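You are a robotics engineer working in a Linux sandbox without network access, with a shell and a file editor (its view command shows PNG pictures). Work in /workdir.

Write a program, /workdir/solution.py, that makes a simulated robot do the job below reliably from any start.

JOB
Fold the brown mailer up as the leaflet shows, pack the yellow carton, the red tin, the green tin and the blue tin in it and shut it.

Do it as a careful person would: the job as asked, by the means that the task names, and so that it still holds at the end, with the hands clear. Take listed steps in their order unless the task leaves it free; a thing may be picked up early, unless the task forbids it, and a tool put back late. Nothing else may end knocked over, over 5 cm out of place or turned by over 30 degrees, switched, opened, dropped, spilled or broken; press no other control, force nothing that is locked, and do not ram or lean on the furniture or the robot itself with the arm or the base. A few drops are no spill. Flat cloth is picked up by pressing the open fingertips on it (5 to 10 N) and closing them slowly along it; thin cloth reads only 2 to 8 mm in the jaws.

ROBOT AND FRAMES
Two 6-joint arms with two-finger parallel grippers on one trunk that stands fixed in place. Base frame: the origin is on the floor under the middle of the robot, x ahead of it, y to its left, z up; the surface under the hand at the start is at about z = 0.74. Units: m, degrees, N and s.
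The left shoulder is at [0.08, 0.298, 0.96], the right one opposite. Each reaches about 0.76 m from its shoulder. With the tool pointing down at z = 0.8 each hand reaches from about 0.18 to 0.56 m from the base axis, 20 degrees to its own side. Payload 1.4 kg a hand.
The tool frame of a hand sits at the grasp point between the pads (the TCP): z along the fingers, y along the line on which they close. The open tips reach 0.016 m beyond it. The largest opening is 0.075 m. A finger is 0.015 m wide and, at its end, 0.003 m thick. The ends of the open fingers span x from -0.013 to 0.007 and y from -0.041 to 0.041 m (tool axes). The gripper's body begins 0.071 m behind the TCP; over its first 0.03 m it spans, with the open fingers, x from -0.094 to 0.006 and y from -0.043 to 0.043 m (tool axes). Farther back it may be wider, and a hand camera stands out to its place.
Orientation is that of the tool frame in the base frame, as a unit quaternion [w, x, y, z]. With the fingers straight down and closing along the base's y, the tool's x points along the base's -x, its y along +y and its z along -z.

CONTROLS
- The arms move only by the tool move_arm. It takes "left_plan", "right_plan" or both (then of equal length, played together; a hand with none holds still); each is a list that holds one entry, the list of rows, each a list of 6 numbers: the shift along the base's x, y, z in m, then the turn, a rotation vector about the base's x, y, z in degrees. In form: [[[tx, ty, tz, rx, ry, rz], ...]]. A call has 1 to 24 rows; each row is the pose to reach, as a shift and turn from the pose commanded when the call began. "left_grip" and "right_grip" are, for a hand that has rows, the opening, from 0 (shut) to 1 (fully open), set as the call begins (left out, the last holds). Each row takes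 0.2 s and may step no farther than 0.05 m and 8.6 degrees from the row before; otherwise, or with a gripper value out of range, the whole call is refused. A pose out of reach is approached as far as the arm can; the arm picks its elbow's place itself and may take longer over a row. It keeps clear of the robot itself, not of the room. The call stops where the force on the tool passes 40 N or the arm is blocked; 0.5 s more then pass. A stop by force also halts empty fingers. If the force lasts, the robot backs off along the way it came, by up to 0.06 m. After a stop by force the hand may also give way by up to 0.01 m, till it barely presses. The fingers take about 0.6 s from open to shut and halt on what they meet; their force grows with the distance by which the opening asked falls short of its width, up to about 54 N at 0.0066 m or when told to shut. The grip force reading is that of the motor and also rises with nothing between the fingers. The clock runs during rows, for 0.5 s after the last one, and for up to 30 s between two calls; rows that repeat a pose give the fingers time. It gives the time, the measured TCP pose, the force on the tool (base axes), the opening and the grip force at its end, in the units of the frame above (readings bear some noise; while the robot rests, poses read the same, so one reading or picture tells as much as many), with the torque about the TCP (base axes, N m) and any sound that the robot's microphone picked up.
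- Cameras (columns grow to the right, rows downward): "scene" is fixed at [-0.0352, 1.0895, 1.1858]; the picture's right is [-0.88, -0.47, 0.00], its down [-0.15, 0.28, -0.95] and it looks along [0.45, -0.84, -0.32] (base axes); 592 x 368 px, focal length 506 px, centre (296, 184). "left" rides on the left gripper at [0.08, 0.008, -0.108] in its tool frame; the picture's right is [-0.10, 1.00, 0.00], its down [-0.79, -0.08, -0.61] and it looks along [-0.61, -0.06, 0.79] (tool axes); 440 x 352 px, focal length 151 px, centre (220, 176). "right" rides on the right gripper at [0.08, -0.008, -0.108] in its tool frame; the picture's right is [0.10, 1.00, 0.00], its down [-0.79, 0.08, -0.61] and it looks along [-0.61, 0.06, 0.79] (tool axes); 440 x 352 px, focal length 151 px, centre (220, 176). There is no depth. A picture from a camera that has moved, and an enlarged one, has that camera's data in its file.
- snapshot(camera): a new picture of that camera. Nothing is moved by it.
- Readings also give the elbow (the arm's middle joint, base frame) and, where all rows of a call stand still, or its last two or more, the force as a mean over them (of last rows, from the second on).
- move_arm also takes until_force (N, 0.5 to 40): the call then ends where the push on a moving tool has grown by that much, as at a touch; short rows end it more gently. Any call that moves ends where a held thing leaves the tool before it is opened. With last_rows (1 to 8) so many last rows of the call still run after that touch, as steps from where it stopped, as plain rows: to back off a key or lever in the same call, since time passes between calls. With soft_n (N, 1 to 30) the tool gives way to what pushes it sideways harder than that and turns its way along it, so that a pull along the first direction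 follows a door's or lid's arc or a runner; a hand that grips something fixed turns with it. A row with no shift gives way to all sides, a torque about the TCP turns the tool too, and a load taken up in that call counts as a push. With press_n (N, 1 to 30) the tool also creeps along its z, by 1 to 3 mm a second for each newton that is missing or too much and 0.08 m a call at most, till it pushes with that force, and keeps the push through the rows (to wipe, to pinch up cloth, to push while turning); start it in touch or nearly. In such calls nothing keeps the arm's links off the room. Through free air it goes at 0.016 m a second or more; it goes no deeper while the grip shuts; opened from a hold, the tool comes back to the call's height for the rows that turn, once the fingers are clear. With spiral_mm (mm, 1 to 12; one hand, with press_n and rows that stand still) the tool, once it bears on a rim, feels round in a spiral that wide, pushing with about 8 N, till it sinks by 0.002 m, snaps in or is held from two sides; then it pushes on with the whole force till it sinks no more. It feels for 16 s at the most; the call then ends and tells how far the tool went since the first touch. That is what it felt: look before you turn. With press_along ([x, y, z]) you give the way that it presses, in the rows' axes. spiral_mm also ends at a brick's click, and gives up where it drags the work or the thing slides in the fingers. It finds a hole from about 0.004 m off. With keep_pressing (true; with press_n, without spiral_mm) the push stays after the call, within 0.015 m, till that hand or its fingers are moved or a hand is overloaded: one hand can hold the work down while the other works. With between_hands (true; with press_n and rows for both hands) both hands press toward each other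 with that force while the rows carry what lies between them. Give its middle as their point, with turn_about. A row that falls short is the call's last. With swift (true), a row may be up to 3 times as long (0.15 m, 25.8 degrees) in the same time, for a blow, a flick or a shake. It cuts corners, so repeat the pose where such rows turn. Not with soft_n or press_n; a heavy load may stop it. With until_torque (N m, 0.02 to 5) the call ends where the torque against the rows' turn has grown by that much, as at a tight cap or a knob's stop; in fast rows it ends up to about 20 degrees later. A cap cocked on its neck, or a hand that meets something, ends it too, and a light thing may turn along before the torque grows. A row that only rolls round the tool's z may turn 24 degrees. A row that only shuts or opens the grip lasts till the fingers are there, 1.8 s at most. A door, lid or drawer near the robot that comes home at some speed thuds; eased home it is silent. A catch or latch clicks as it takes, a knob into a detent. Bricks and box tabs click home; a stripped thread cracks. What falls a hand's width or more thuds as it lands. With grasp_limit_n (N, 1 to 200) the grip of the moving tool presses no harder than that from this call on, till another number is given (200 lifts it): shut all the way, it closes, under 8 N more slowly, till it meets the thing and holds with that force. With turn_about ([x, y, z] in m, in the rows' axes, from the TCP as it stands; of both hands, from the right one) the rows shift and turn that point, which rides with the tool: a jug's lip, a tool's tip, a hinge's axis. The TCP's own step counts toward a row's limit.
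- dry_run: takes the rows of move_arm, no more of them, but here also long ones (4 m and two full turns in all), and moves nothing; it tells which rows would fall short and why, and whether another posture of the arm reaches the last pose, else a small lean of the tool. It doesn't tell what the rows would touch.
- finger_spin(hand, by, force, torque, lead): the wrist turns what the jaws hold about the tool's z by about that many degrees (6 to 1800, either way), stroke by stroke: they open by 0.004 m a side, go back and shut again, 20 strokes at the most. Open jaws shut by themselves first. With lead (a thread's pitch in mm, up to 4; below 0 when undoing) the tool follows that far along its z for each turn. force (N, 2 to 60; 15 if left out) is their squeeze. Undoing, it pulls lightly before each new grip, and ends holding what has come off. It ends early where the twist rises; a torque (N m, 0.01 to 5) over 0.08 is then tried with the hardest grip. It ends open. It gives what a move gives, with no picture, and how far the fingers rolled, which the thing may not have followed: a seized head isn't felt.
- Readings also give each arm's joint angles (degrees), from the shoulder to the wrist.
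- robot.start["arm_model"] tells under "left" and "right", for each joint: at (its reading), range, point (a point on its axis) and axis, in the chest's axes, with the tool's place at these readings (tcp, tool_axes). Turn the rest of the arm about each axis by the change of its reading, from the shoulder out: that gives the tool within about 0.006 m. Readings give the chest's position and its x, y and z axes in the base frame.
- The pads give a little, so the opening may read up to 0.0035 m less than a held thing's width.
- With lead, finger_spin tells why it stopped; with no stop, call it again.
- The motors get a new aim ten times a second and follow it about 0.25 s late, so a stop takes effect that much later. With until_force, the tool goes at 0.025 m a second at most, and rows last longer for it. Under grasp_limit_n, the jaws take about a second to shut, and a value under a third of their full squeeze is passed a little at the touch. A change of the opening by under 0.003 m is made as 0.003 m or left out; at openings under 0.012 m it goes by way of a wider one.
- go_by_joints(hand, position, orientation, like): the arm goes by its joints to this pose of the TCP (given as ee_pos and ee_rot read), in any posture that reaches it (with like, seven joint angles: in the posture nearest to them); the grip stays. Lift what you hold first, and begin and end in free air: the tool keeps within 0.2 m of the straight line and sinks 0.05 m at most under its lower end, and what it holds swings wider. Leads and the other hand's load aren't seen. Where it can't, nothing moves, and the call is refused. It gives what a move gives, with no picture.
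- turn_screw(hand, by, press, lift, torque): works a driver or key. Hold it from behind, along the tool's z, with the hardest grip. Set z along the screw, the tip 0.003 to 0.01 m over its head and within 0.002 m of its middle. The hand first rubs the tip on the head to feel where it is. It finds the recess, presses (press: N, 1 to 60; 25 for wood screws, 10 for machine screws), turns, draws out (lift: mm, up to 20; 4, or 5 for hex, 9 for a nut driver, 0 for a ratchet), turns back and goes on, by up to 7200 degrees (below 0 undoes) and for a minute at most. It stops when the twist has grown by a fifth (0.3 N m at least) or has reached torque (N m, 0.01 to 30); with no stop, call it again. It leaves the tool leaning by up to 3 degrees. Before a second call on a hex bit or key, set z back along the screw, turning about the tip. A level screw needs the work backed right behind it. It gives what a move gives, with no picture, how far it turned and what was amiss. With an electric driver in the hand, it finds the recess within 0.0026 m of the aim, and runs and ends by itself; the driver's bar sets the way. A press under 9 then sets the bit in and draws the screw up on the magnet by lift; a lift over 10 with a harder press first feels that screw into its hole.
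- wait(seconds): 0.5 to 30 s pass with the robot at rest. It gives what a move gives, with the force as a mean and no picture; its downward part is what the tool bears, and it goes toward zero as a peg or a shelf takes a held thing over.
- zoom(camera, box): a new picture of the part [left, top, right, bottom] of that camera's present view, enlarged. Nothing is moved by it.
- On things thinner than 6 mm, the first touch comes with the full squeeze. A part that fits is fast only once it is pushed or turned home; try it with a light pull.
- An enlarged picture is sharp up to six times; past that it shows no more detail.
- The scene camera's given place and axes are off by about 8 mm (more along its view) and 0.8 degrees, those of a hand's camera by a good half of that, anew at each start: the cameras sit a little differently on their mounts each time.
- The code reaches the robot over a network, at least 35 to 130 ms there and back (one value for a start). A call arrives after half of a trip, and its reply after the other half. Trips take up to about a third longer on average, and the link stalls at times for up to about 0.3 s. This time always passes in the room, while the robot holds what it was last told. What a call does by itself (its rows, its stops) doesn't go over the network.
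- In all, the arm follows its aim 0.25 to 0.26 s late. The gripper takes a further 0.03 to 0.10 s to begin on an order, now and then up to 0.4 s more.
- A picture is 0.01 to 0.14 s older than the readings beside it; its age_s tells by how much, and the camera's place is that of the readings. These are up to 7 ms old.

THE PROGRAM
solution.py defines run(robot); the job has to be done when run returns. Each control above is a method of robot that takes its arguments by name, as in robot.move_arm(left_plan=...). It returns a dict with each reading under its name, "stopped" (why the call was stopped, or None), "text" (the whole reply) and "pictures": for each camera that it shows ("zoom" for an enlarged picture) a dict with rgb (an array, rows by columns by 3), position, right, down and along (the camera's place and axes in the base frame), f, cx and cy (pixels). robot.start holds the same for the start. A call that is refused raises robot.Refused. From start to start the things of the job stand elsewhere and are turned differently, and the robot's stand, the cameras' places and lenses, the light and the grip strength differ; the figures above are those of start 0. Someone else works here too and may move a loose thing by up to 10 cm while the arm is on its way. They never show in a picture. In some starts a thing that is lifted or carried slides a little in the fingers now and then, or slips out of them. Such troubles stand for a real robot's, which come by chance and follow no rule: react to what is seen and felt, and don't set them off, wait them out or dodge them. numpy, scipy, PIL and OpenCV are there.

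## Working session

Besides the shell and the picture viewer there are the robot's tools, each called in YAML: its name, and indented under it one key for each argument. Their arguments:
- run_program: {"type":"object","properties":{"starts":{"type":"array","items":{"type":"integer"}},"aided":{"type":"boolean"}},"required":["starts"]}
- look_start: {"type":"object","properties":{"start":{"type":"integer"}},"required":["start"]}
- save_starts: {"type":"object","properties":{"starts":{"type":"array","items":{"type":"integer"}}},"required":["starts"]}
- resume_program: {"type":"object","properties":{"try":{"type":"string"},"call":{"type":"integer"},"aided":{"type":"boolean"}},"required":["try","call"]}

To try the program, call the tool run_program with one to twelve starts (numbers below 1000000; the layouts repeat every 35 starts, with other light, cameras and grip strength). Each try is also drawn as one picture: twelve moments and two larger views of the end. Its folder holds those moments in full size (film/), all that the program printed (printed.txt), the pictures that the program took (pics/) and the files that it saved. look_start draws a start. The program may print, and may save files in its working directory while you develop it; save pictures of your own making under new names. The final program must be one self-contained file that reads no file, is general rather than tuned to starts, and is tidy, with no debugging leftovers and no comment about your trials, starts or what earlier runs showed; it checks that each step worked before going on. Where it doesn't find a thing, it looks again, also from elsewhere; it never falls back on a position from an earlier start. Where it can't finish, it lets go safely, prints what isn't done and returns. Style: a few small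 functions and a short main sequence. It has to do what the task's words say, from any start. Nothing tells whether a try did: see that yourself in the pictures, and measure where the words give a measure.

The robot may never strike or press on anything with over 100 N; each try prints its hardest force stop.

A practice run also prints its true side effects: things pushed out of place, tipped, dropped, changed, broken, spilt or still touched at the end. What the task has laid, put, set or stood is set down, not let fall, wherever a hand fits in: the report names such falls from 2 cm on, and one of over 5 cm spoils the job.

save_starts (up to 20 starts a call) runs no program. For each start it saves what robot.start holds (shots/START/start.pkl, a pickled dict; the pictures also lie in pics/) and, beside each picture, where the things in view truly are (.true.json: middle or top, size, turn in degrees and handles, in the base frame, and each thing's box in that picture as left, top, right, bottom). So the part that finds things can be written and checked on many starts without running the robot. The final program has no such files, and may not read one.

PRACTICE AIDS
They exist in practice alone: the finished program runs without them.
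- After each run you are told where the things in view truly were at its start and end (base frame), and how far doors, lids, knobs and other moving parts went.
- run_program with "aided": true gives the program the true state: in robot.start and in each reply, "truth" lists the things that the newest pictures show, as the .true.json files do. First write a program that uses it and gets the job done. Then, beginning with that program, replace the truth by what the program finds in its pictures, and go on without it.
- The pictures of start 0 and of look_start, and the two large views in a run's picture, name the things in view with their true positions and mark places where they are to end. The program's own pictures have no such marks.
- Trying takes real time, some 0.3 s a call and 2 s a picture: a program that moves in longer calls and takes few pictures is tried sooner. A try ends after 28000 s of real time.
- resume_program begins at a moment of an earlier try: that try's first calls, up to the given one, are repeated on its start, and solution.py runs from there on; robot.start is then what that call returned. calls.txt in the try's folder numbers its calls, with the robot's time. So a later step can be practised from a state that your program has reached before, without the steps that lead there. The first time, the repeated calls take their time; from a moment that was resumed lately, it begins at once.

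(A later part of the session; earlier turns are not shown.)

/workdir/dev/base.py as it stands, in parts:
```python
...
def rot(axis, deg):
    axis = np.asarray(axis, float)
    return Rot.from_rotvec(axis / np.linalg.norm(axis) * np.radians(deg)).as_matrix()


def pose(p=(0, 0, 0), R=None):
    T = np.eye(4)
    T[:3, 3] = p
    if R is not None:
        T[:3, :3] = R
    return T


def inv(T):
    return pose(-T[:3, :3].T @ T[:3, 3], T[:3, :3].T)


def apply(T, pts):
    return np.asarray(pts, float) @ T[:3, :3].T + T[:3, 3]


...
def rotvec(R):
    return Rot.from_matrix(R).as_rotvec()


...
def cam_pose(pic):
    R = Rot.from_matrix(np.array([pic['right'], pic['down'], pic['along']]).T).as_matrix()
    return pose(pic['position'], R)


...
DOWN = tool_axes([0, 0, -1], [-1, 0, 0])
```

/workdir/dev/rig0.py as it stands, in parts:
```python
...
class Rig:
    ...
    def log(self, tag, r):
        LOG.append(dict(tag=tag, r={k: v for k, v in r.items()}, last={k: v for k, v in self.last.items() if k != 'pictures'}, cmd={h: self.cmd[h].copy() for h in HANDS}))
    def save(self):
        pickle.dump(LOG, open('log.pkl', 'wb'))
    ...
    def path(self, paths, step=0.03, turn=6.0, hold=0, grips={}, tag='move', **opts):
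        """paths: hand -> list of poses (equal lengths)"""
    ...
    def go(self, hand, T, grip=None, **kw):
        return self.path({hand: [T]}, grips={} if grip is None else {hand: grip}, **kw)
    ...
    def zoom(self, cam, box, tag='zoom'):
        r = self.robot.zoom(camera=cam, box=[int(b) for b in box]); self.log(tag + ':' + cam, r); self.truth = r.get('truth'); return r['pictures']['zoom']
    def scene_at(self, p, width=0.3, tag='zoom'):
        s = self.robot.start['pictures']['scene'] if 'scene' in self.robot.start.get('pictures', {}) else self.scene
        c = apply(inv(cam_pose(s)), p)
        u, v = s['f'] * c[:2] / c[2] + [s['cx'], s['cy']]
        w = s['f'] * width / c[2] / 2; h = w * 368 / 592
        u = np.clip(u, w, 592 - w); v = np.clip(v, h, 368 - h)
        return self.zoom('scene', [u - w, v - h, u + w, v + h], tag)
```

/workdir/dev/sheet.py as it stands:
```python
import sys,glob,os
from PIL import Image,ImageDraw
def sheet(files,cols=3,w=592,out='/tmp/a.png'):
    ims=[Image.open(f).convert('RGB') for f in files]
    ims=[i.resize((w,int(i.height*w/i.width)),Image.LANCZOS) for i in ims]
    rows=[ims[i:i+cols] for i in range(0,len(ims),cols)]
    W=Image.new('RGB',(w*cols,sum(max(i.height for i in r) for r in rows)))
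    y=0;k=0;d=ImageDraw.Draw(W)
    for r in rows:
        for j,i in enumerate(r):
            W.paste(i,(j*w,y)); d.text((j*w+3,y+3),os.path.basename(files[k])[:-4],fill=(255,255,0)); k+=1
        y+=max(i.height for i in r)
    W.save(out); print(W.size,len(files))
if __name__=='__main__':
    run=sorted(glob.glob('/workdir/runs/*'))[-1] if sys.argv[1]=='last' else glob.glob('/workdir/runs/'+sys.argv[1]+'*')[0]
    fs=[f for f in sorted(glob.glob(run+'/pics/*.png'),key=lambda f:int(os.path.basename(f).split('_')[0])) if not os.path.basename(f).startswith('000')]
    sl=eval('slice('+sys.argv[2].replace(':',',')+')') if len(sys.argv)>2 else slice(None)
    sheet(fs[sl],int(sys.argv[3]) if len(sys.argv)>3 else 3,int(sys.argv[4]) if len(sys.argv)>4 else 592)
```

run_program:
  starts: [3]
  aided: true

```text
start 3: the program ran to its end; ended at 28 s after 26 calls; force stops 0; side effects: none; picture: runs/004_start3/film.png
truly, at the start (base frame, m): brown mailer middle [0.409, 0.044, 0.741], turned -102.0 degrees; yellow carton middle [0.407, -0.295, 0.751], turned -52.0 degrees; brown mailer inside top [0.413, 0.043, 0.743], turned -102.0 degrees; red tin middle [0.297, 0.311, 0.75], turned -78.0 degrees; green tin middle [0.39, 0.312, 0.75], turned 101.0 degrees; blue tin middle [0.498, -0.206, 0.75], turned -96.0 degrees; brown mailer left front ear middle [0.342, 0.189, 0.741], turned to -0.0 degrees (shut 90.0, open 0.0); brown mailer left outer wall middle [0.437, 0.177, 0.741], turned to 0.0 degrees (shut 90.0, open 0.0); brown mailer left wall top middle [0.444, 0.212, 0.741], turned to 0.0 degrees (shut 90.0, open 0.0); brown mailer left inner wall middle [0.452, 0.247, 0.741], turned to 0.0 degrees (shut 90.0, open 0.0); brown mailer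 front wall middle [0.315, 0.064, 0.741], turned to 0.0 degrees (shut 90.0, open 0.0); brown mailer right wall top middle [0.373, -0.124, 0.741], turned to 0.0 degrees (shut 90.0, open 0.0); brown mailer right front ear middle [0.289, -0.062, 0.741], turned to -0.0 degrees (shut 90.0, open 0.0); brown mailer right inner wall middle [0.366, -0.159, 0.741], turned to 0.0 degrees (shut 90.0, open 0.0); brown mailer right outer wall middle [0.381, -0.089, 0.741], turned to 0.0 degrees (shut 90.0, open 0.0); brown mailer left back ear middle [0.529, 0.15, 0.741], turned to 0.0 degrees (shut 90.0, open 0.0)
truly, at the end (base frame, m): brown mailer middle [0.409, 0.044, 0.741], turned -102.0 degrees; yellow carton middle [0.407, -0.295, 0.751], turned -52.0 degrees; brown mailer inside top [0.413, 0.043, 0.743], turned -102.0 degrees; red tin middle [0.297, 0.311, 0.75], turned -78.0 degrees; green tin middle [0.39, 0.312, 0.75], turned 101.0 degrees; blue tin middle [0.498, -0.206, 0.75], turned -96.0 degrees; brown mailer front wall middle [0.315, 0.064, 0.741], turned to 0.0 degrees (shut 90.0, open 0.0); brown mailer back wall middle [0.503, 0.024, 0.741], turned to -0.0 degrees (shut 90.0, open 0.0); brown mailer left outer wall middle [0.437, 0.177, 0.741], turned to 0.0 degrees (shut 90.0, open 0.0); brown mailer left front ear middle [0.342, 0.189, 0.741], turned to -0.0 degrees (shut 90.0, open 0.0); brown mailer right outer wall middle [0.381, -0.089, 0.741], turned to 0.0 degrees (shut 90.0, open 0.0); brown mailer right front ear middle [0.289, -0.062, 0.741], turned to -0.0 degrees (shut 90.0, open 0.0); brown mailer left wall top middle [0.444, 0.212, 0.741], turned to 0.0 degrees (shut 90.0, open 0.0); brown mailer right wall top middle [0.373, -0.124, 0.741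], turned to 0.0 degrees (shut 90.0, open 0.0); brown mailer left back ear middle [0.529, 0.15, 0.741], turned to 0.0 degrees (shut 90.0, open 0.0); brown mailer right back ear middle [0.475, -0.102, 0.741], turned to 0.0 degrees (shut 90.0, open 0.0)
truly, parts that move: brown mailer left front ear turns from 90 (shut) to 0 (open) degrees: -0 at the start, -0 to -0 on the way, -0 at the end; brown mailer left outer wall turns from 90 (shut) to 0 (open) degrees: 0 at the start, 0 to 0 on the way, 0 at the end; brown mailer left wall top turns from 90 (shut) to 0 (open) degrees: 0 at the start, 0 to 0 on the way, 0 at the end; brown mailer left inner wall turns from 90 (shut) to 0 (open) degrees: 0 at the start, 0 to 0 on the way, 0 at the end; brown mailer front wall turns from 90 (shut) to 0 (open) degrees: 0 at the start, 0 to 0 on the way, 0 at the end; brown mailer right wall top turns from 90 (shut) to 0 (open) degrees: 0 at the start, 0 to 0 on the way, 0 at the end; brown mailer right front ear turns from 90 (shut) to 0 (open) degrees: -0 at the start, -0 to -0 on the way, -0 at the end; brown mailer right inner wall turns from 90 (shut) to 0 (open) degrees: 0 at the start, 0 to 0 on the way, 0 at the end
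move STOP None ['left hand out of reach, approached as far as the arm can: row 13 (row 13: joint 6 at its end (1 is at the shoulder); short by 0.001 m and 4.0 degrees)']
move STOP None ['left hand out of reach, approached as far as the arm can: row 1 (row 1: joint 6 at its end (1 is at the shoulder); short by 0.001 m and 5.0 degrees)']
move STOP None ['left hand out of reach, approached as far as the arm can: row 2 (row 2: joint 4 at its end (1 is at the shoulder); short by 0.011 m and 1.0 degrees)']
```

```bash
cd /workdir; python3 dev/sheet.py last 0:6
```

```text
(1776, 736) 6
```

View /tmp/a.png

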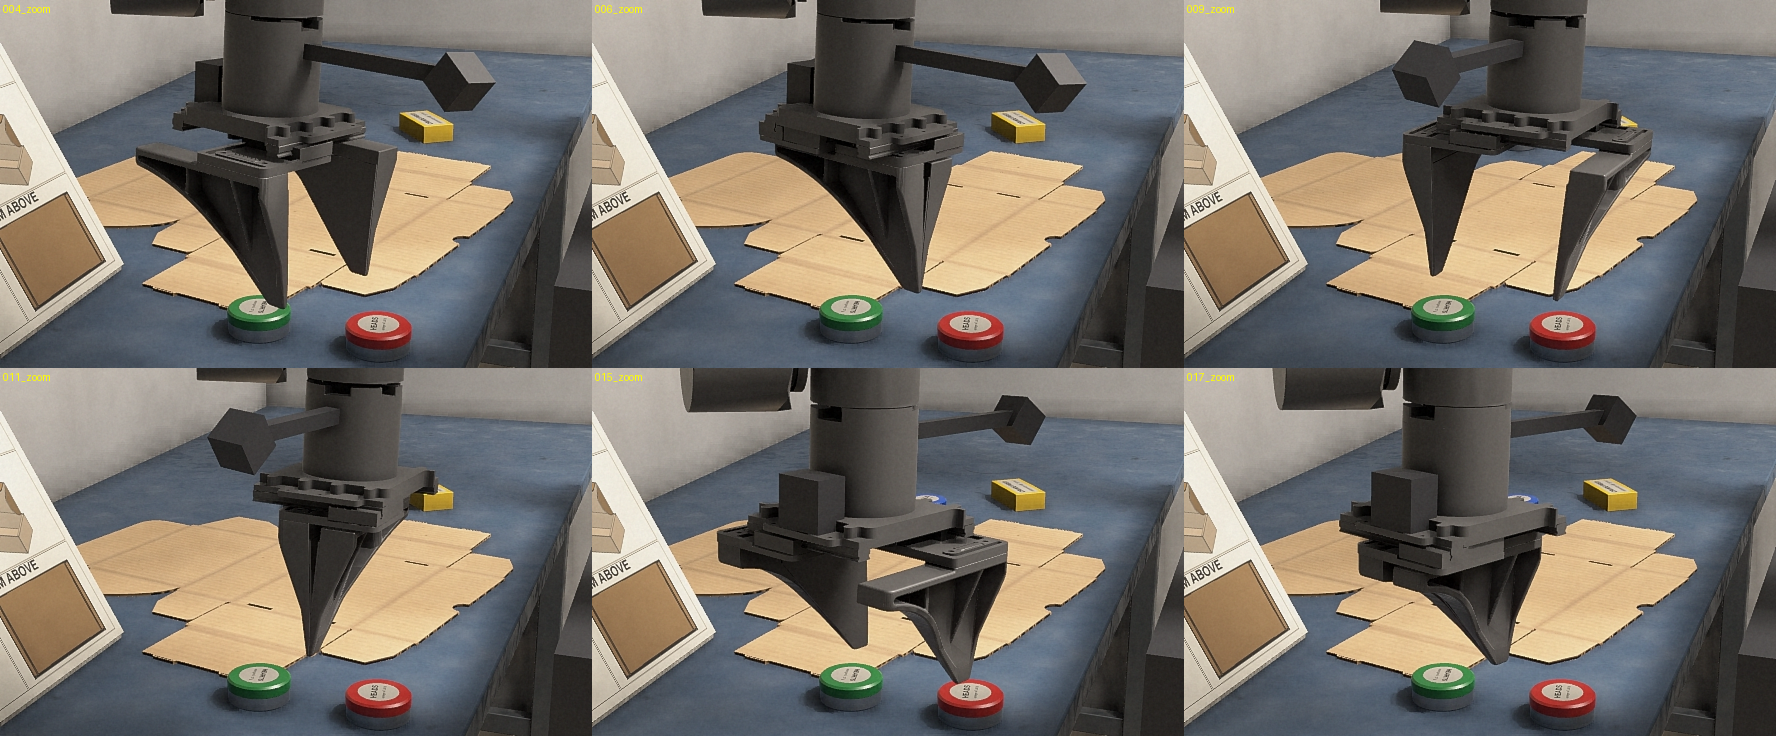

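```bash
cd /workdir; python3 dev/sheet.py last 7:15 4 440
```

```text
(1760, 704) 8
```

View /tmp/a.png

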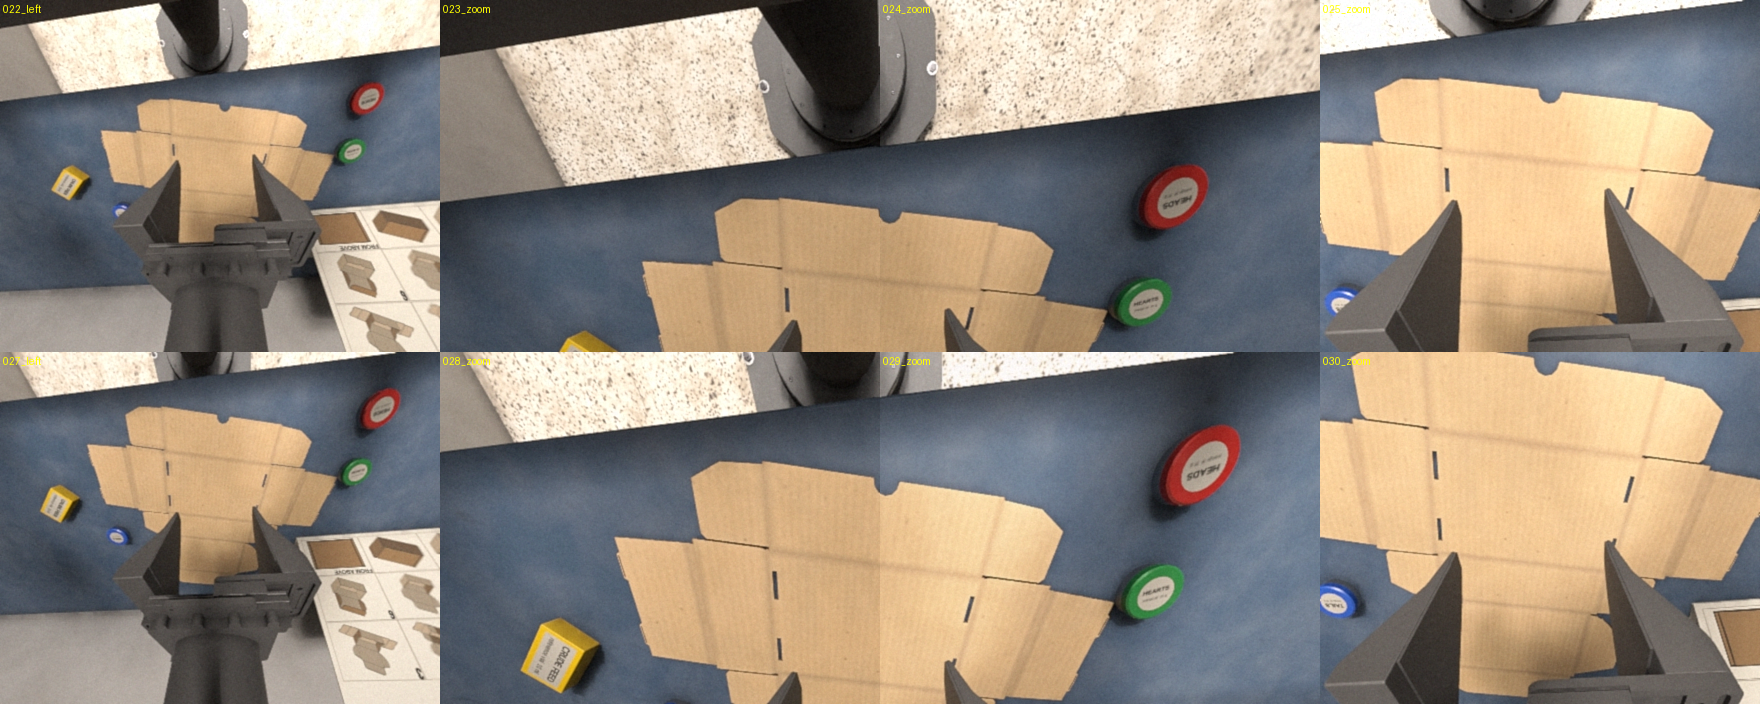

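```bash
cd /workdir; cat > dev/e1.py <<'E'
def run(robot):
    g = Rig(robot)
    try:
        g.go('right', pose([0.3,-0.4,0.98],DOWN))
        g.go('left', pose([0.3,0.4,0.98],DOWN))
        m=[t for t in robot.start['truth'] if t['name']=='brown mailer'][0]
        M=pose([*m['centre'][:2],0.74],rot([0,0,1],m['yaw']+90))
        for p in ([0.22,0,0],[0,0.1,0],[0,-0.1,0]):
            g.scene_at(apply(M,p),0.36)
        for h,s in (('left',1),('right',-1)):
            for p,yaw in (([0.1,0.0,0.2],0),([0.2,0.0,0.16],0),([0.25,0.0,0.13],0),([0.17,-0.08*s,0.17],-70*s),([0.0,0.1*s,0.17],70*s),([0.08,0.15*s,0.15],0)):
                g.go(h, M@pose(p,rot([0,0,1],yaw)@DOWN), hold=3)
                g.zoom(h,[55,0,385,264])
            g.go(h, pose([0.3,0.4*s,0.98],DOWN))
    finally:
        g.save()
E
cat dev/base.py dev/rig0.py dev/e1.py > solution.py
```

```text
(no output)
```

run_program:
  starts: [5]
  aided: true

```text
start 5: the program ran to its end; ended at 38 s after 31 calls; force stops 0; side effects: none; picture: runs/005_start5/film.png
truly, at the start (base frame, m): brown mailer middle [0.333, -0.05, 0.741], turned -90.0 degrees; yellow carton middle [0.304, -0.343, 0.751], turned 176.0 degrees; brown mailer inside top [0.337, -0.05, 0.743], turned -90.0 degrees; red tin middle [0.274, 0.276, 0.75], turned 125.0 degrees; green tin middle [0.427, 0.25, 0.75], turned 134.0 degrees; blue tin middle [0.425, -0.421, 0.75], turned -58.0 degrees; brown mailer left outer wall middle [0.334, 0.086, 0.741], turned to 0.0 degrees (shut 90.0, open 0.0); brown mailer left wall top middle [0.335, 0.122, 0.741], turned to 0.0 degrees (shut 90.0, open 0.0); brown mailer right outer wall middle [0.332, -0.186, 0.741], turned to 0.0 degrees (shut 90.0, open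 0.0); brown mailer right wall top middle [0.332, -0.222, 0.741], turned to 0.0 degrees (shut 90.0, open 0.0); brown mailer right back ear middle [0.427, -0.18, 0.741], turned to 0.0 degrees (shut 90.0, open 0.0); brown mailer left inner wall middle [0.335, 0.157, 0.741], turned to 0.0 degrees (shut 90.0, open 0.0); brown mailer right inner wall middle [0.332, -0.257, 0.741], turned to 0.0 degrees (shut 90.0, open 0.0); brown mailer left front ear middle [0.239, 0.079, 0.741], turned to -0.0 degrees (shut 90.0, open 0.0); brown mailer left back ear middle [0.43, 0.078, 0.741], turned to 0.0 degrees (shut 90.0, open 0.0); brown mailer right front ear middle [0.237, -0.178, 0.741], turned to -0.0 degrees (shut 90.0, open 0.0)
truly, at the end (base frame, m): brown mailer middle [0.333, -0.05, 0.741], turned -90.0 degrees; yellow carton middle [0.304, -0.343, 0.751], turned 176.0 degrees; brown mailer inside top [0.337, -0.05, 0.743], turned -90.0 degrees; red tin middle [0.274, 0.276, 0.75], turned 125.0 degrees; green tin middle [0.427, 0.25, 0.75], turned 134.0 degrees; blue tin middle [0.425, -0.421, 0.75], turned -58.0 degrees; brown mailer right inner wall middle [0.332, -0.257, 0.741], turned to 0.0 degrees (shut 90.0, open 0.0); brown mailer right wall top middle [0.332, -0.222, 0.741], turned to 0.0 degrees (shut 90.0, open 0.0); brown mailer right outer wall middle [0.332, -0.186, 0.741], turned to 0.0 degrees (shut 90.0, open 0.0); brown mailer right front ear middle [0.237, -0.178, 0.741], turned to -0.0 degrees (shut 90.0, open 0.0); brown mailer left inner wall middle [0.335, 0.157, 0.741], turned to 0.0 degrees (shut 90.0, open 0.0); brown mailer right back ear middle [0.427, -0.18, 0.741], turned to 0.0 degrees (shut 90.0, open 0.0); brown mailer left wall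 top middle [0.335, 0.122, 0.741], turned to 0.0 degrees (shut 90.0, open 0.0); leaflet middle [0.635, 0.377, 0.873], turned -91.0 degrees; brown mailer right lid wing middle [0.525, -0.168, 0.741], turned to 0.0 degrees (shut 90.0, open 0.0); brown mailer left outer wall middle [0.334, 0.086, 0.741], turned to 0.0 degrees (shut 90.0, open 0.0)
truly, parts that move: brown mailer left outer wall turns from 90 (shut) to 0 (open) degrees: 0 at the start, 0 to 0 on the way, 0 at the end; brown mailer left wall top turns from 90 (shut) to 0 (open) degrees: 0 at the start, 0 to 0 on the way, 0 at the end; brown mailer right outer wall turns from 90 (shut) to 0 (open) degrees: 0 at the start, 0 to 0 on the way, 0 at the end; brown mailer right wall top turns from 90 (shut) to 0 (open) degrees: 0 at the start, 0 to 0 on the way, 0 at the end; brown mailer right back ear turns from 90 (shut) to 0 (open) degrees: 0 at the start, 0 to 0 on the way, 0 at the end; brown mailer left inner wall turns from 90 (shut) to 0 (open) degrees: 0 at the start, 0 to 0 on the way, 0 at the end; brown mailer right inner wall turns from 90 (shut) to 0 (open) degrees: 0 at the start, 0 to 0 on the way, 0 at the end; brown mailer left front ear turns from 90 (shut) to 0 (open) degrees: -0 at the start, -0 to -0 on the way, -0 at the end
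move STOP None ['left hand out of reach, approached as far as the arm can: row 13 (row 13: joint 4 at its end (1 is at the shoulder); short by 0.011 m and 0.0 degrees)']
move STOP None ['left hand out of reach, approached as far as the arm can: row 1 (row 1: joint 4 at its end (1 is at the shoulder); short by 0.027 m and 1.0 degrees)']
move STOP None ['left hand out of reach, approached as far as the arm can: row 1 (row 1: joint 4 at its end (1 is at the shoulder); short by 0.023 m and 1.0 degrees)']
move STOP None ['left hand out of reach, approached as far as the arm can: row 1 (row 1: joint 4 at its end (1 is at the shoulder); short by 0.013 m and 5.0 degrees)']
move STOP None ['right hand out of reach, approached as far as the arm can: row 13 (row 13: joint 4 at its end (1 is at the shoulder); short by 0.018 m and 0.0 degrees)']
move STOP None ['right hand out of reach, approached as far as the arm can: row 1 (row 1: joint 4 at its end (1 is at the shoulder); short by 0.025 m and 0.0 degrees)']
move STOP None ['right hand out of reach, approached as far as the arm can: row 1 (row 1: joint 4 at its end (1 is at the shoulder); short by 0.019 m and 0.0 degrees)']
move STOP None ['right hand out of reach, approached as far as the arm can: row 1 (row 1: joint 4 at its end (1 is at the shoulder); short by 0.007 m and 3.0 degrees)']
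```

```bash
cd /workdir; python3 dev/sheet.py last 3:15 4 440
```

```text
(1760, 1056) 12
```

View /tmp/a.png

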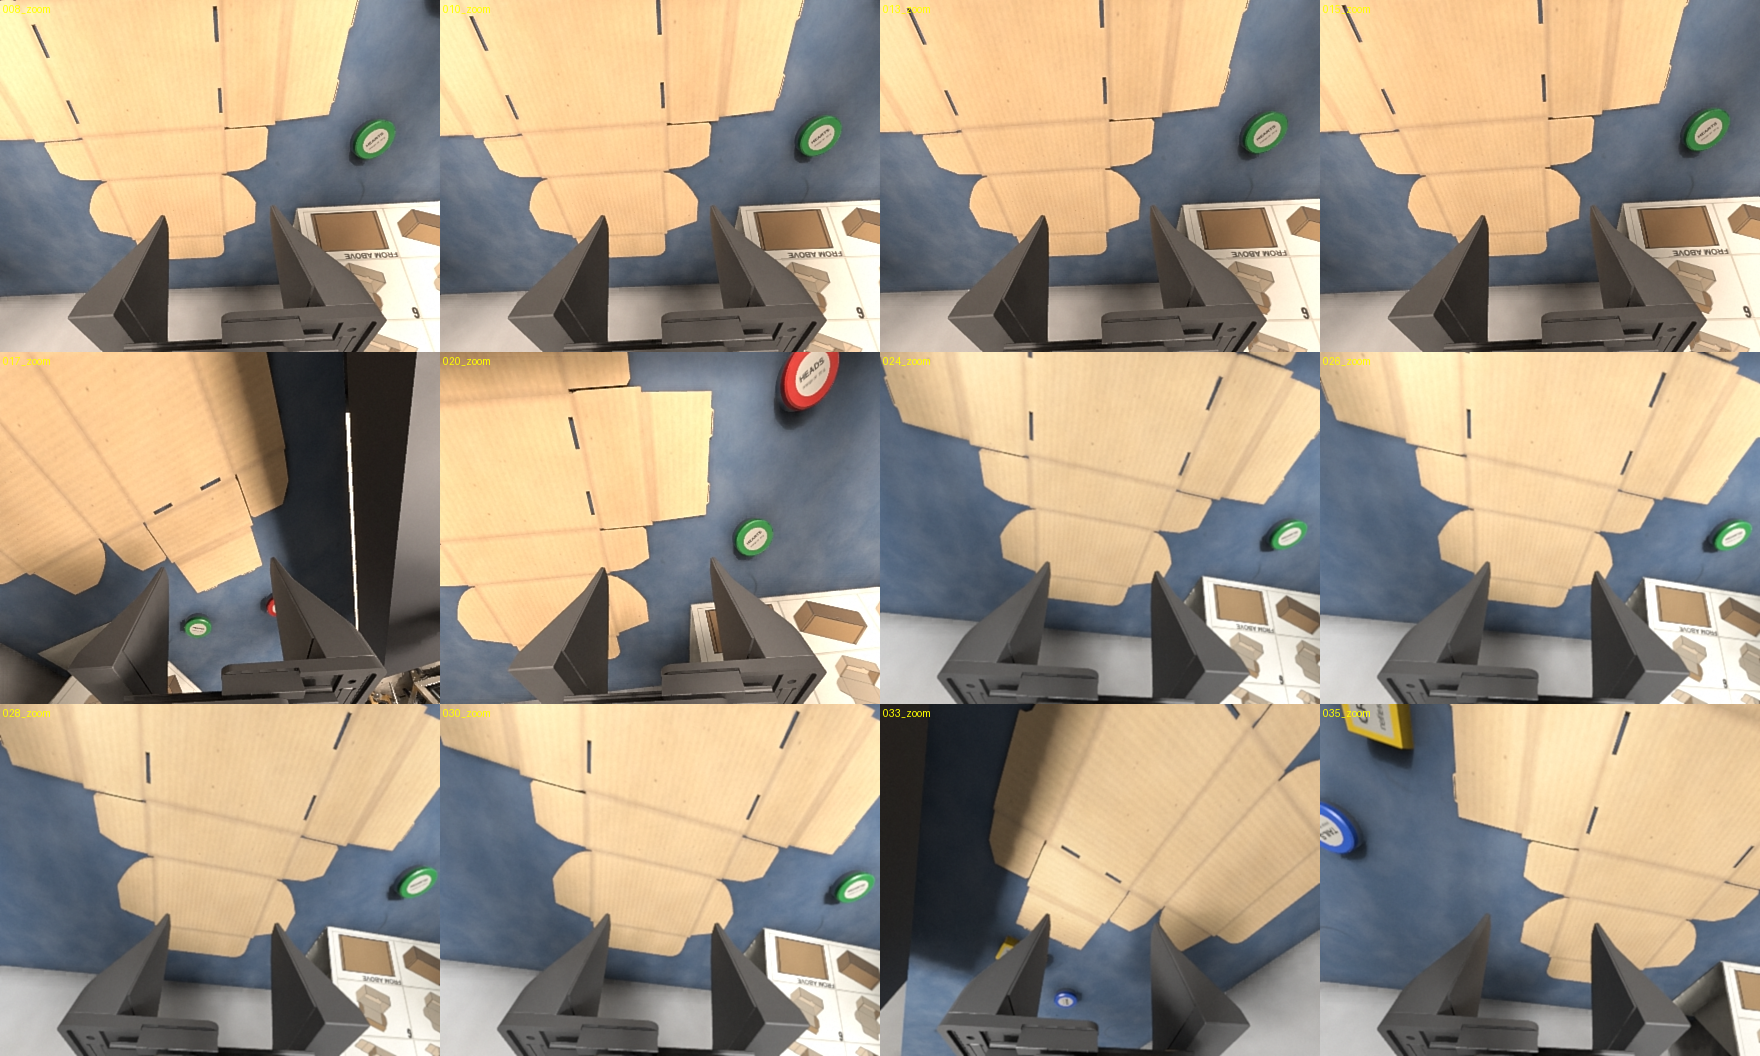

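```bash
cd /workdir; cat > dev/an.py <<'E'
import sys,glob,pickle
sys.path.insert(0,'/workdir/dev')
from base import *
from PIL import Image
np.set_printoptions(precision=4,suppress=True,linewidth=200)
def rundir(run):
    return sorted(glob.glob('/workdir/runs/*'))[-1] if run=='last' else glob.glob('/workdir/runs/'+run+'*')[0]
def load(run='last'):
    return pickle.load(open(rundir(run)+'/log.pkl','rb'))
def proj(pic,P,C=None):
    c=apply(inv(cam_pose(pic) if C is None else C),P)
    return pic['f']*c[...,:2]/c[...,2:]+[pic['cx'],pic['cy']]
def rectify(pic,M,u0,u1,v0,v1,res,z=0.003,C=None):
    U,V=np.meshgrid(np.arange(u0,u1,res),np.arange(v1,v0,-res))
    P=apply(M,np.stack([U,V,np.full_like(U,z)],-1))
    q=(proj(pic,P,C)-0.5).astype(np.float32)
    return cv2.remap(pic['rgb'],q[...,0],q[...,1],cv2.INTER_CUBIC)
def pics(L):
    return [(e,p) for e in L[1:] for c,p in e['r'].get('pictures',{}).items()]
E
cat > /tmp/t.py <<'E'
from an import *
L=load('005')
P=pics(L)
M=pose([0.3333,-0.0502,0.74],rot([0,0,1],-0.4))
ims=[]
for i in (0,3,8,9):
    im=rectify(P[i][1],M,-0.14,0.33,-0.26,0.26,0.001).copy()
    for u in np.arange(-0.1,0.33,0.05): cv2.line(im,(int(round((u+0.14)*1000)),0),(int(round((u+0.14)*1000)),12),(255,0,0))
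    for u in (-0.064,0.064,0.1286): cv2.line(im,(int(round((u+0.14)*1000)),0),(int(round((u+0.14)*1000)),520),(255,0,0))
    for v in (-0.1032,0.1032,0.168,-0.168): cv2.line(im,(0,int(round((0.26-v)*1000))),(470,int(round((0.26-v)*1000))),(255,0,0))
    ims.append(im)
Image.fromarray(np.hstack(ims)).save('/tmp/a.png')
E
PYTHONPATH=dev python3 /tmp/t.py
```

```text
Traceback (most recent call last):
  File "/tmp/t.py", line 1, in <module>
    from an import *
  File "/workdir/dev/an.py", line 3, in <module>
    from base import *
  File "/workdir/dev/base.py", line 2, in <module>
    import cv2
ModuleNotFoundError: No module named 'cv2'
```

View /tmp/a.png

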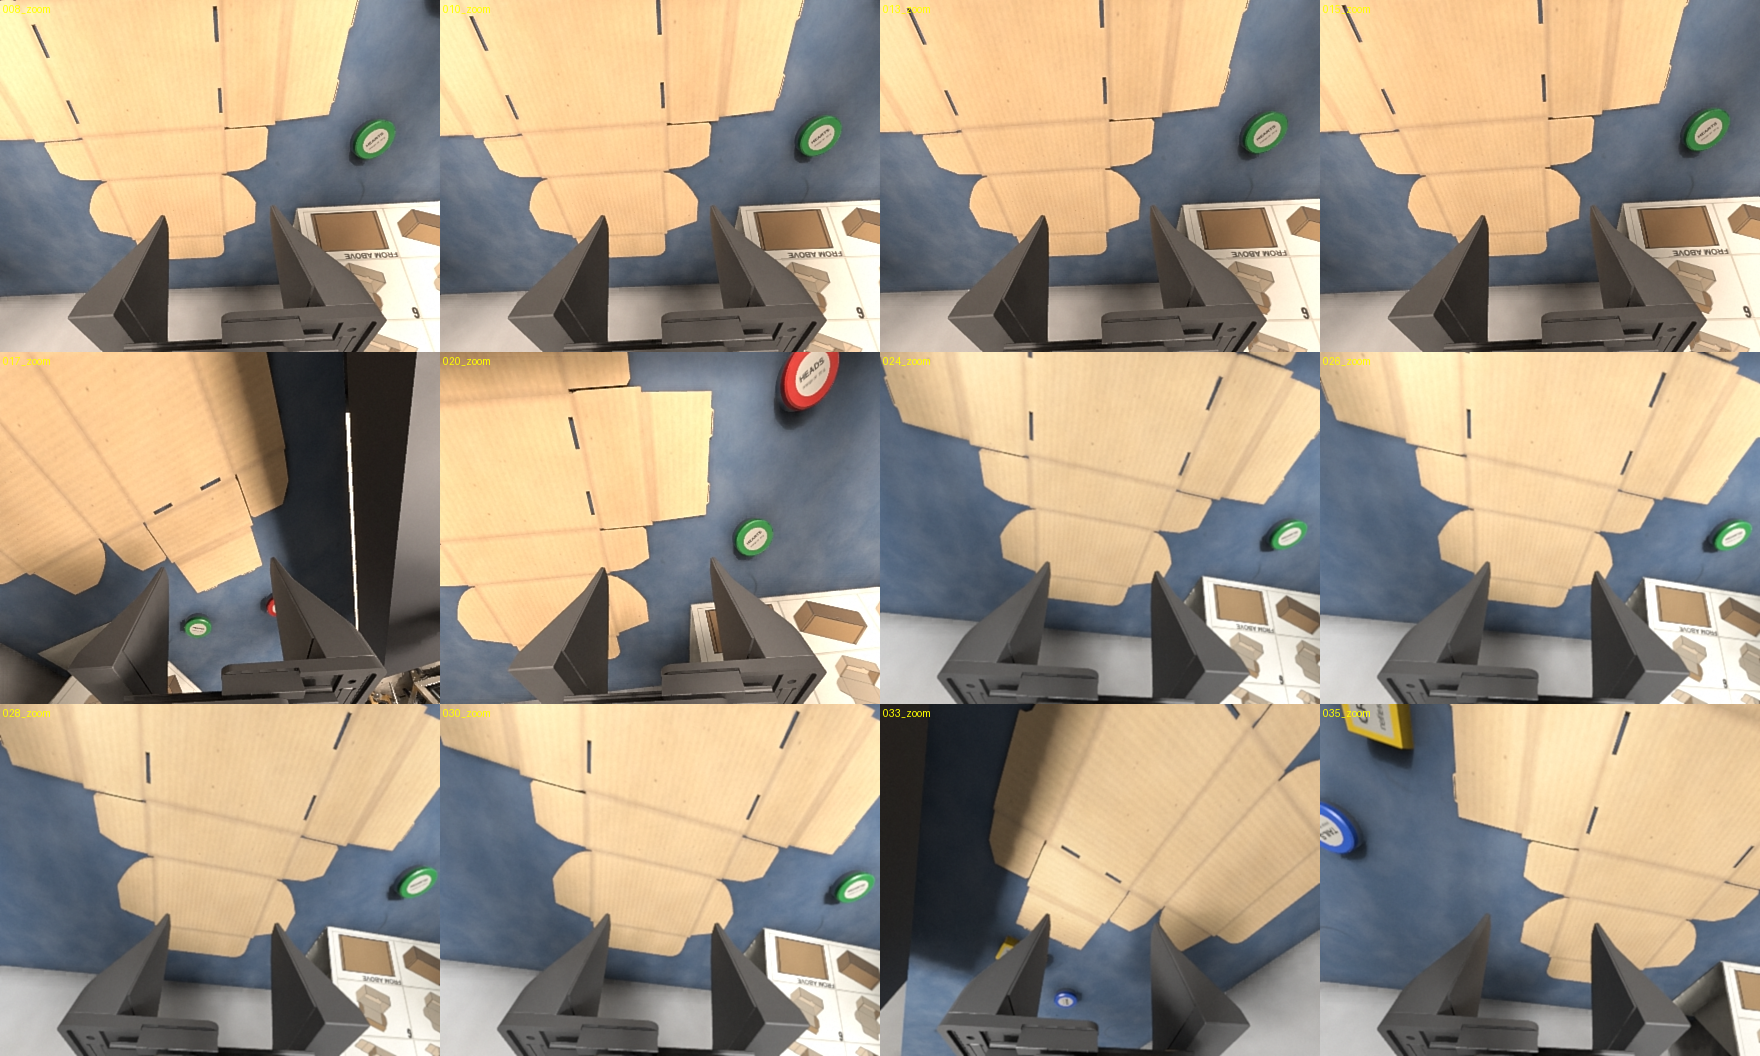

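```bash
cd /workdir; echo $PYTHONPATH; cp /tmp/t.py dev/t.py; python3 dev/t.py
```

```text
(no output)
```

View /tmp/a.png

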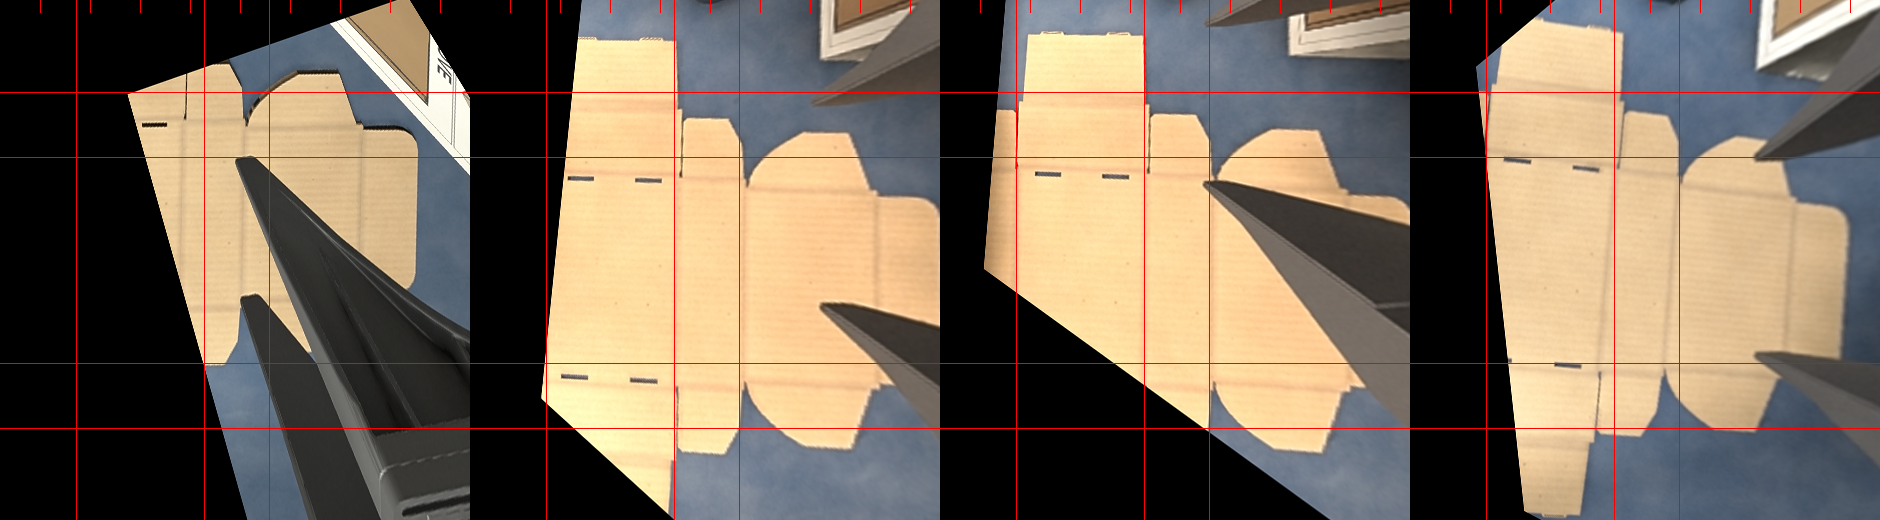

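```bash
cd /workdir; cat > dev/t.py <<'E'
from an import *
from scipy.ndimage import map_coordinates
half=np.array([(-128.6,10),(-128.6,100),(-126,101),(-126,138),(-113,157),(-69,157),(-66,153),(-64,153),(-64,175),(-60,175),(-60,238),(60,238),(60,175),(64,175),(64,153),(66,153),(69,157),(113,157),(126,138),(126,101),(131,92),(140,112),(160,131),(188,140),(232,140),(251,92),(254,92),(254,86),(296,86),(308,80),(314,68)])/1000
def samples(poly,step=0.004):
    P=[];N=[];I=[]
    for i,(a,b) in enumerate(zip(poly[:-1],poly[1:])):
        L=np.linalg.norm(b-a)
        if L<0.012: continue
        d=(b-a)/L
        for s in np.arange(0.003,L-0.003,step): P.append(a+d*s); N.append([-d[1],d[0]]); I.append(i)
    return np.array(P),np.array(N),np.array(I)
full=np.vstack([half,half[::-1]*[1,-1]])
P,N,I=samples(full)
P3=np.c_[P,np.full(len(P),0.003)];N3=np.c_[N,np.zeros(len(P))]
def fit(pic,C):
    rgb=pic['rgb'].astype(np.float32); F=cv2.GaussianBlur(rgb[...,0]-0.7*rgb[...,2],(0,0),0.7)
    B=cv2.GaussianBlur((rgb[...,2]-rgb[...,0])/(rgb[...,2]+rgb[...,0]+10),(0,0),0.7)
    for rng in (40,30,20,12,8,5,4,3):
        q=proj(pic,P3,C); t=proj(pic,P3+0.001*np.cross(N3,[0,0,1]),C)-q; n=np.c_[-t[:,1],t[:,0]]; n/=np.linalg.norm(n,axis=1)[:,None]
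        n*=np.sign(((proj(pic,P3+0.001*N3,C)-q)*n).sum(1))[:,None]
        s=np.arange(-rng,rng+.1,0.25); X=q[:,None]+s[None,:,None]*n[:,None]-0.5
        g=lambda A,o:map_coordinates(A,[X[...,1]+o*n[:,1:],X[...,0]+o*n[:,:1]],order=1,cval=np.nan)
        G=(g(F,-1)-g(F,1)); ok=(g(B,4)>0.08)&(g(B,-3)<-0.08); G=np.nan_to_num(np.where(ok,G,0))
        k=G.argmax(1); good=(G.max(1)>20)&(apply(inv(C),P3)[:,2]>0.02); Q=q+s[k][:,None]*n
        def res(x):
            return ((proj(pic,P3[good],pose(x[:3],Rot.from_rotvec(x[3:]).as_matrix())@C)-Q[good])*n[good]).sum(1)
        r=least_squares(res,np.zeros(6),loss='cauchy',f_scale=max(rng/6,0.5)); x=r.x
        C=pose(x[:3],Rot.from_rotvec(x[3:]).as_matrix())@C
    return C,good.sum(),np.median(abs(r.fun))
ims=[]
for run,M,idx in (('005',pose([0.3333,-0.0502,0.74],rot([0,0,1],-0.4)),range(3,15)),('004',pose([0.409,0.044,0.74],rot([0,0,1],-12)),(10,14))):
  PP=pics(load(run))
  for i in idx:
    pic=PP[i][1]; C0=inv(M)@cam_pose(pic); C,n,e=fit(pic,C0)
    print(run,i,n,e,(C[:3,3]-C0[:3,3])*1000,np.degrees(rotvec(C[:3,:3]@C0[:3,:3].T)))
    ims.append((pic,C))
pickle.dump(ims,open('/tmp/fits.pkl','wb'))
out=[]
for k in (0,12):
    pic,C=ims[k]
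    im=rectify(pic,np.eye(4),-0.14,0.33,-0.26,0.26,0.0005,C=C).copy()
    f=lambda u,v:(int(round((u+0.14)*2000)),int(round((0.26-v)*2000)))
    for a,b in zip(full[:-1],full[1:]): cv2.line(im,f(*a),f(*b),(255,0,0))
    for u in (-0.064,0.064,0.1286,0.254): cv2.line(im,f(u,-.02),f(u,.02),(255,0,0))
    for v in (-0.1032,0.1032,0.168,-0.168): cv2.line(im,f(-.01,v),f(.01,v),(255,0,0))
    out.append(im)
Image.fromarray(np.hstack(out)).save('/tmp/a.png')
E
python3 dev/t.py
```

```text
005 3 188 0.5025226007726454 [  7.0926 -12.0804  -1.059 ] [4.3442 1.8651 2.2775]
005 4 189 0.5916086154503261 [  7.4707 -14.3678   0.949 ] [4.8274 2.0812 2.2737]
005 5 187 0.5352311761459699 [  8.8601 -15.5223   1.2797] [4.898  2.2786 2.4031]
005 6 182 0.5351713454990148 [  9.9905 -12.9014   1.0928] [4.7919 2.2916 2.5981]
005 7 120 0.4739958053608743 [ 9.7956 -2.5723 -8.5636] [3.9348 2.1583 1.83  ]
005 8 143 0.5018621770023016 [  9.0827 -17.2182  10.6478] [5.0958 2.9312 2.3631]
005 9 223 0.5452985494092166 [-11.6606 -12.9609 -13.5119] [ 2.6454 -4.3708  5.532 ]
005 10 213 0.5169863390497855 [-11.1191  -9.3871 -12.6344] [ 1.9497 -3.9967  5.5512]
005 11 206 0.4938576066189885 [-11.7674  -9.1777 -11.8241] [ 1.9357 -4.112   5.4911]
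005 12 214 0.6800290187380013 [-10.6866  -1.6906 -11.891 ] [ 1.0588 -4.226   5.1428]
005 13 198 0.27978205453380617 [-21.616    8.6038  -1.4988] [ 1.0135 -3.9361  5.3194]
005 14 188 0.5352348793273014 [-6.9644  7.9056 -0.959 ] [-1.5031 -3.513   4.7266]
004 10 161 0.4705661994645799 [-18.718   -4.5066  -7.0438] [ 1.4052 -6.0972 -0.035 ]
004 14 174 0.45707273815663285 [-13.5135 -10.502   -4.8454] [ 2.1383 -4.9173  0.6631]
```

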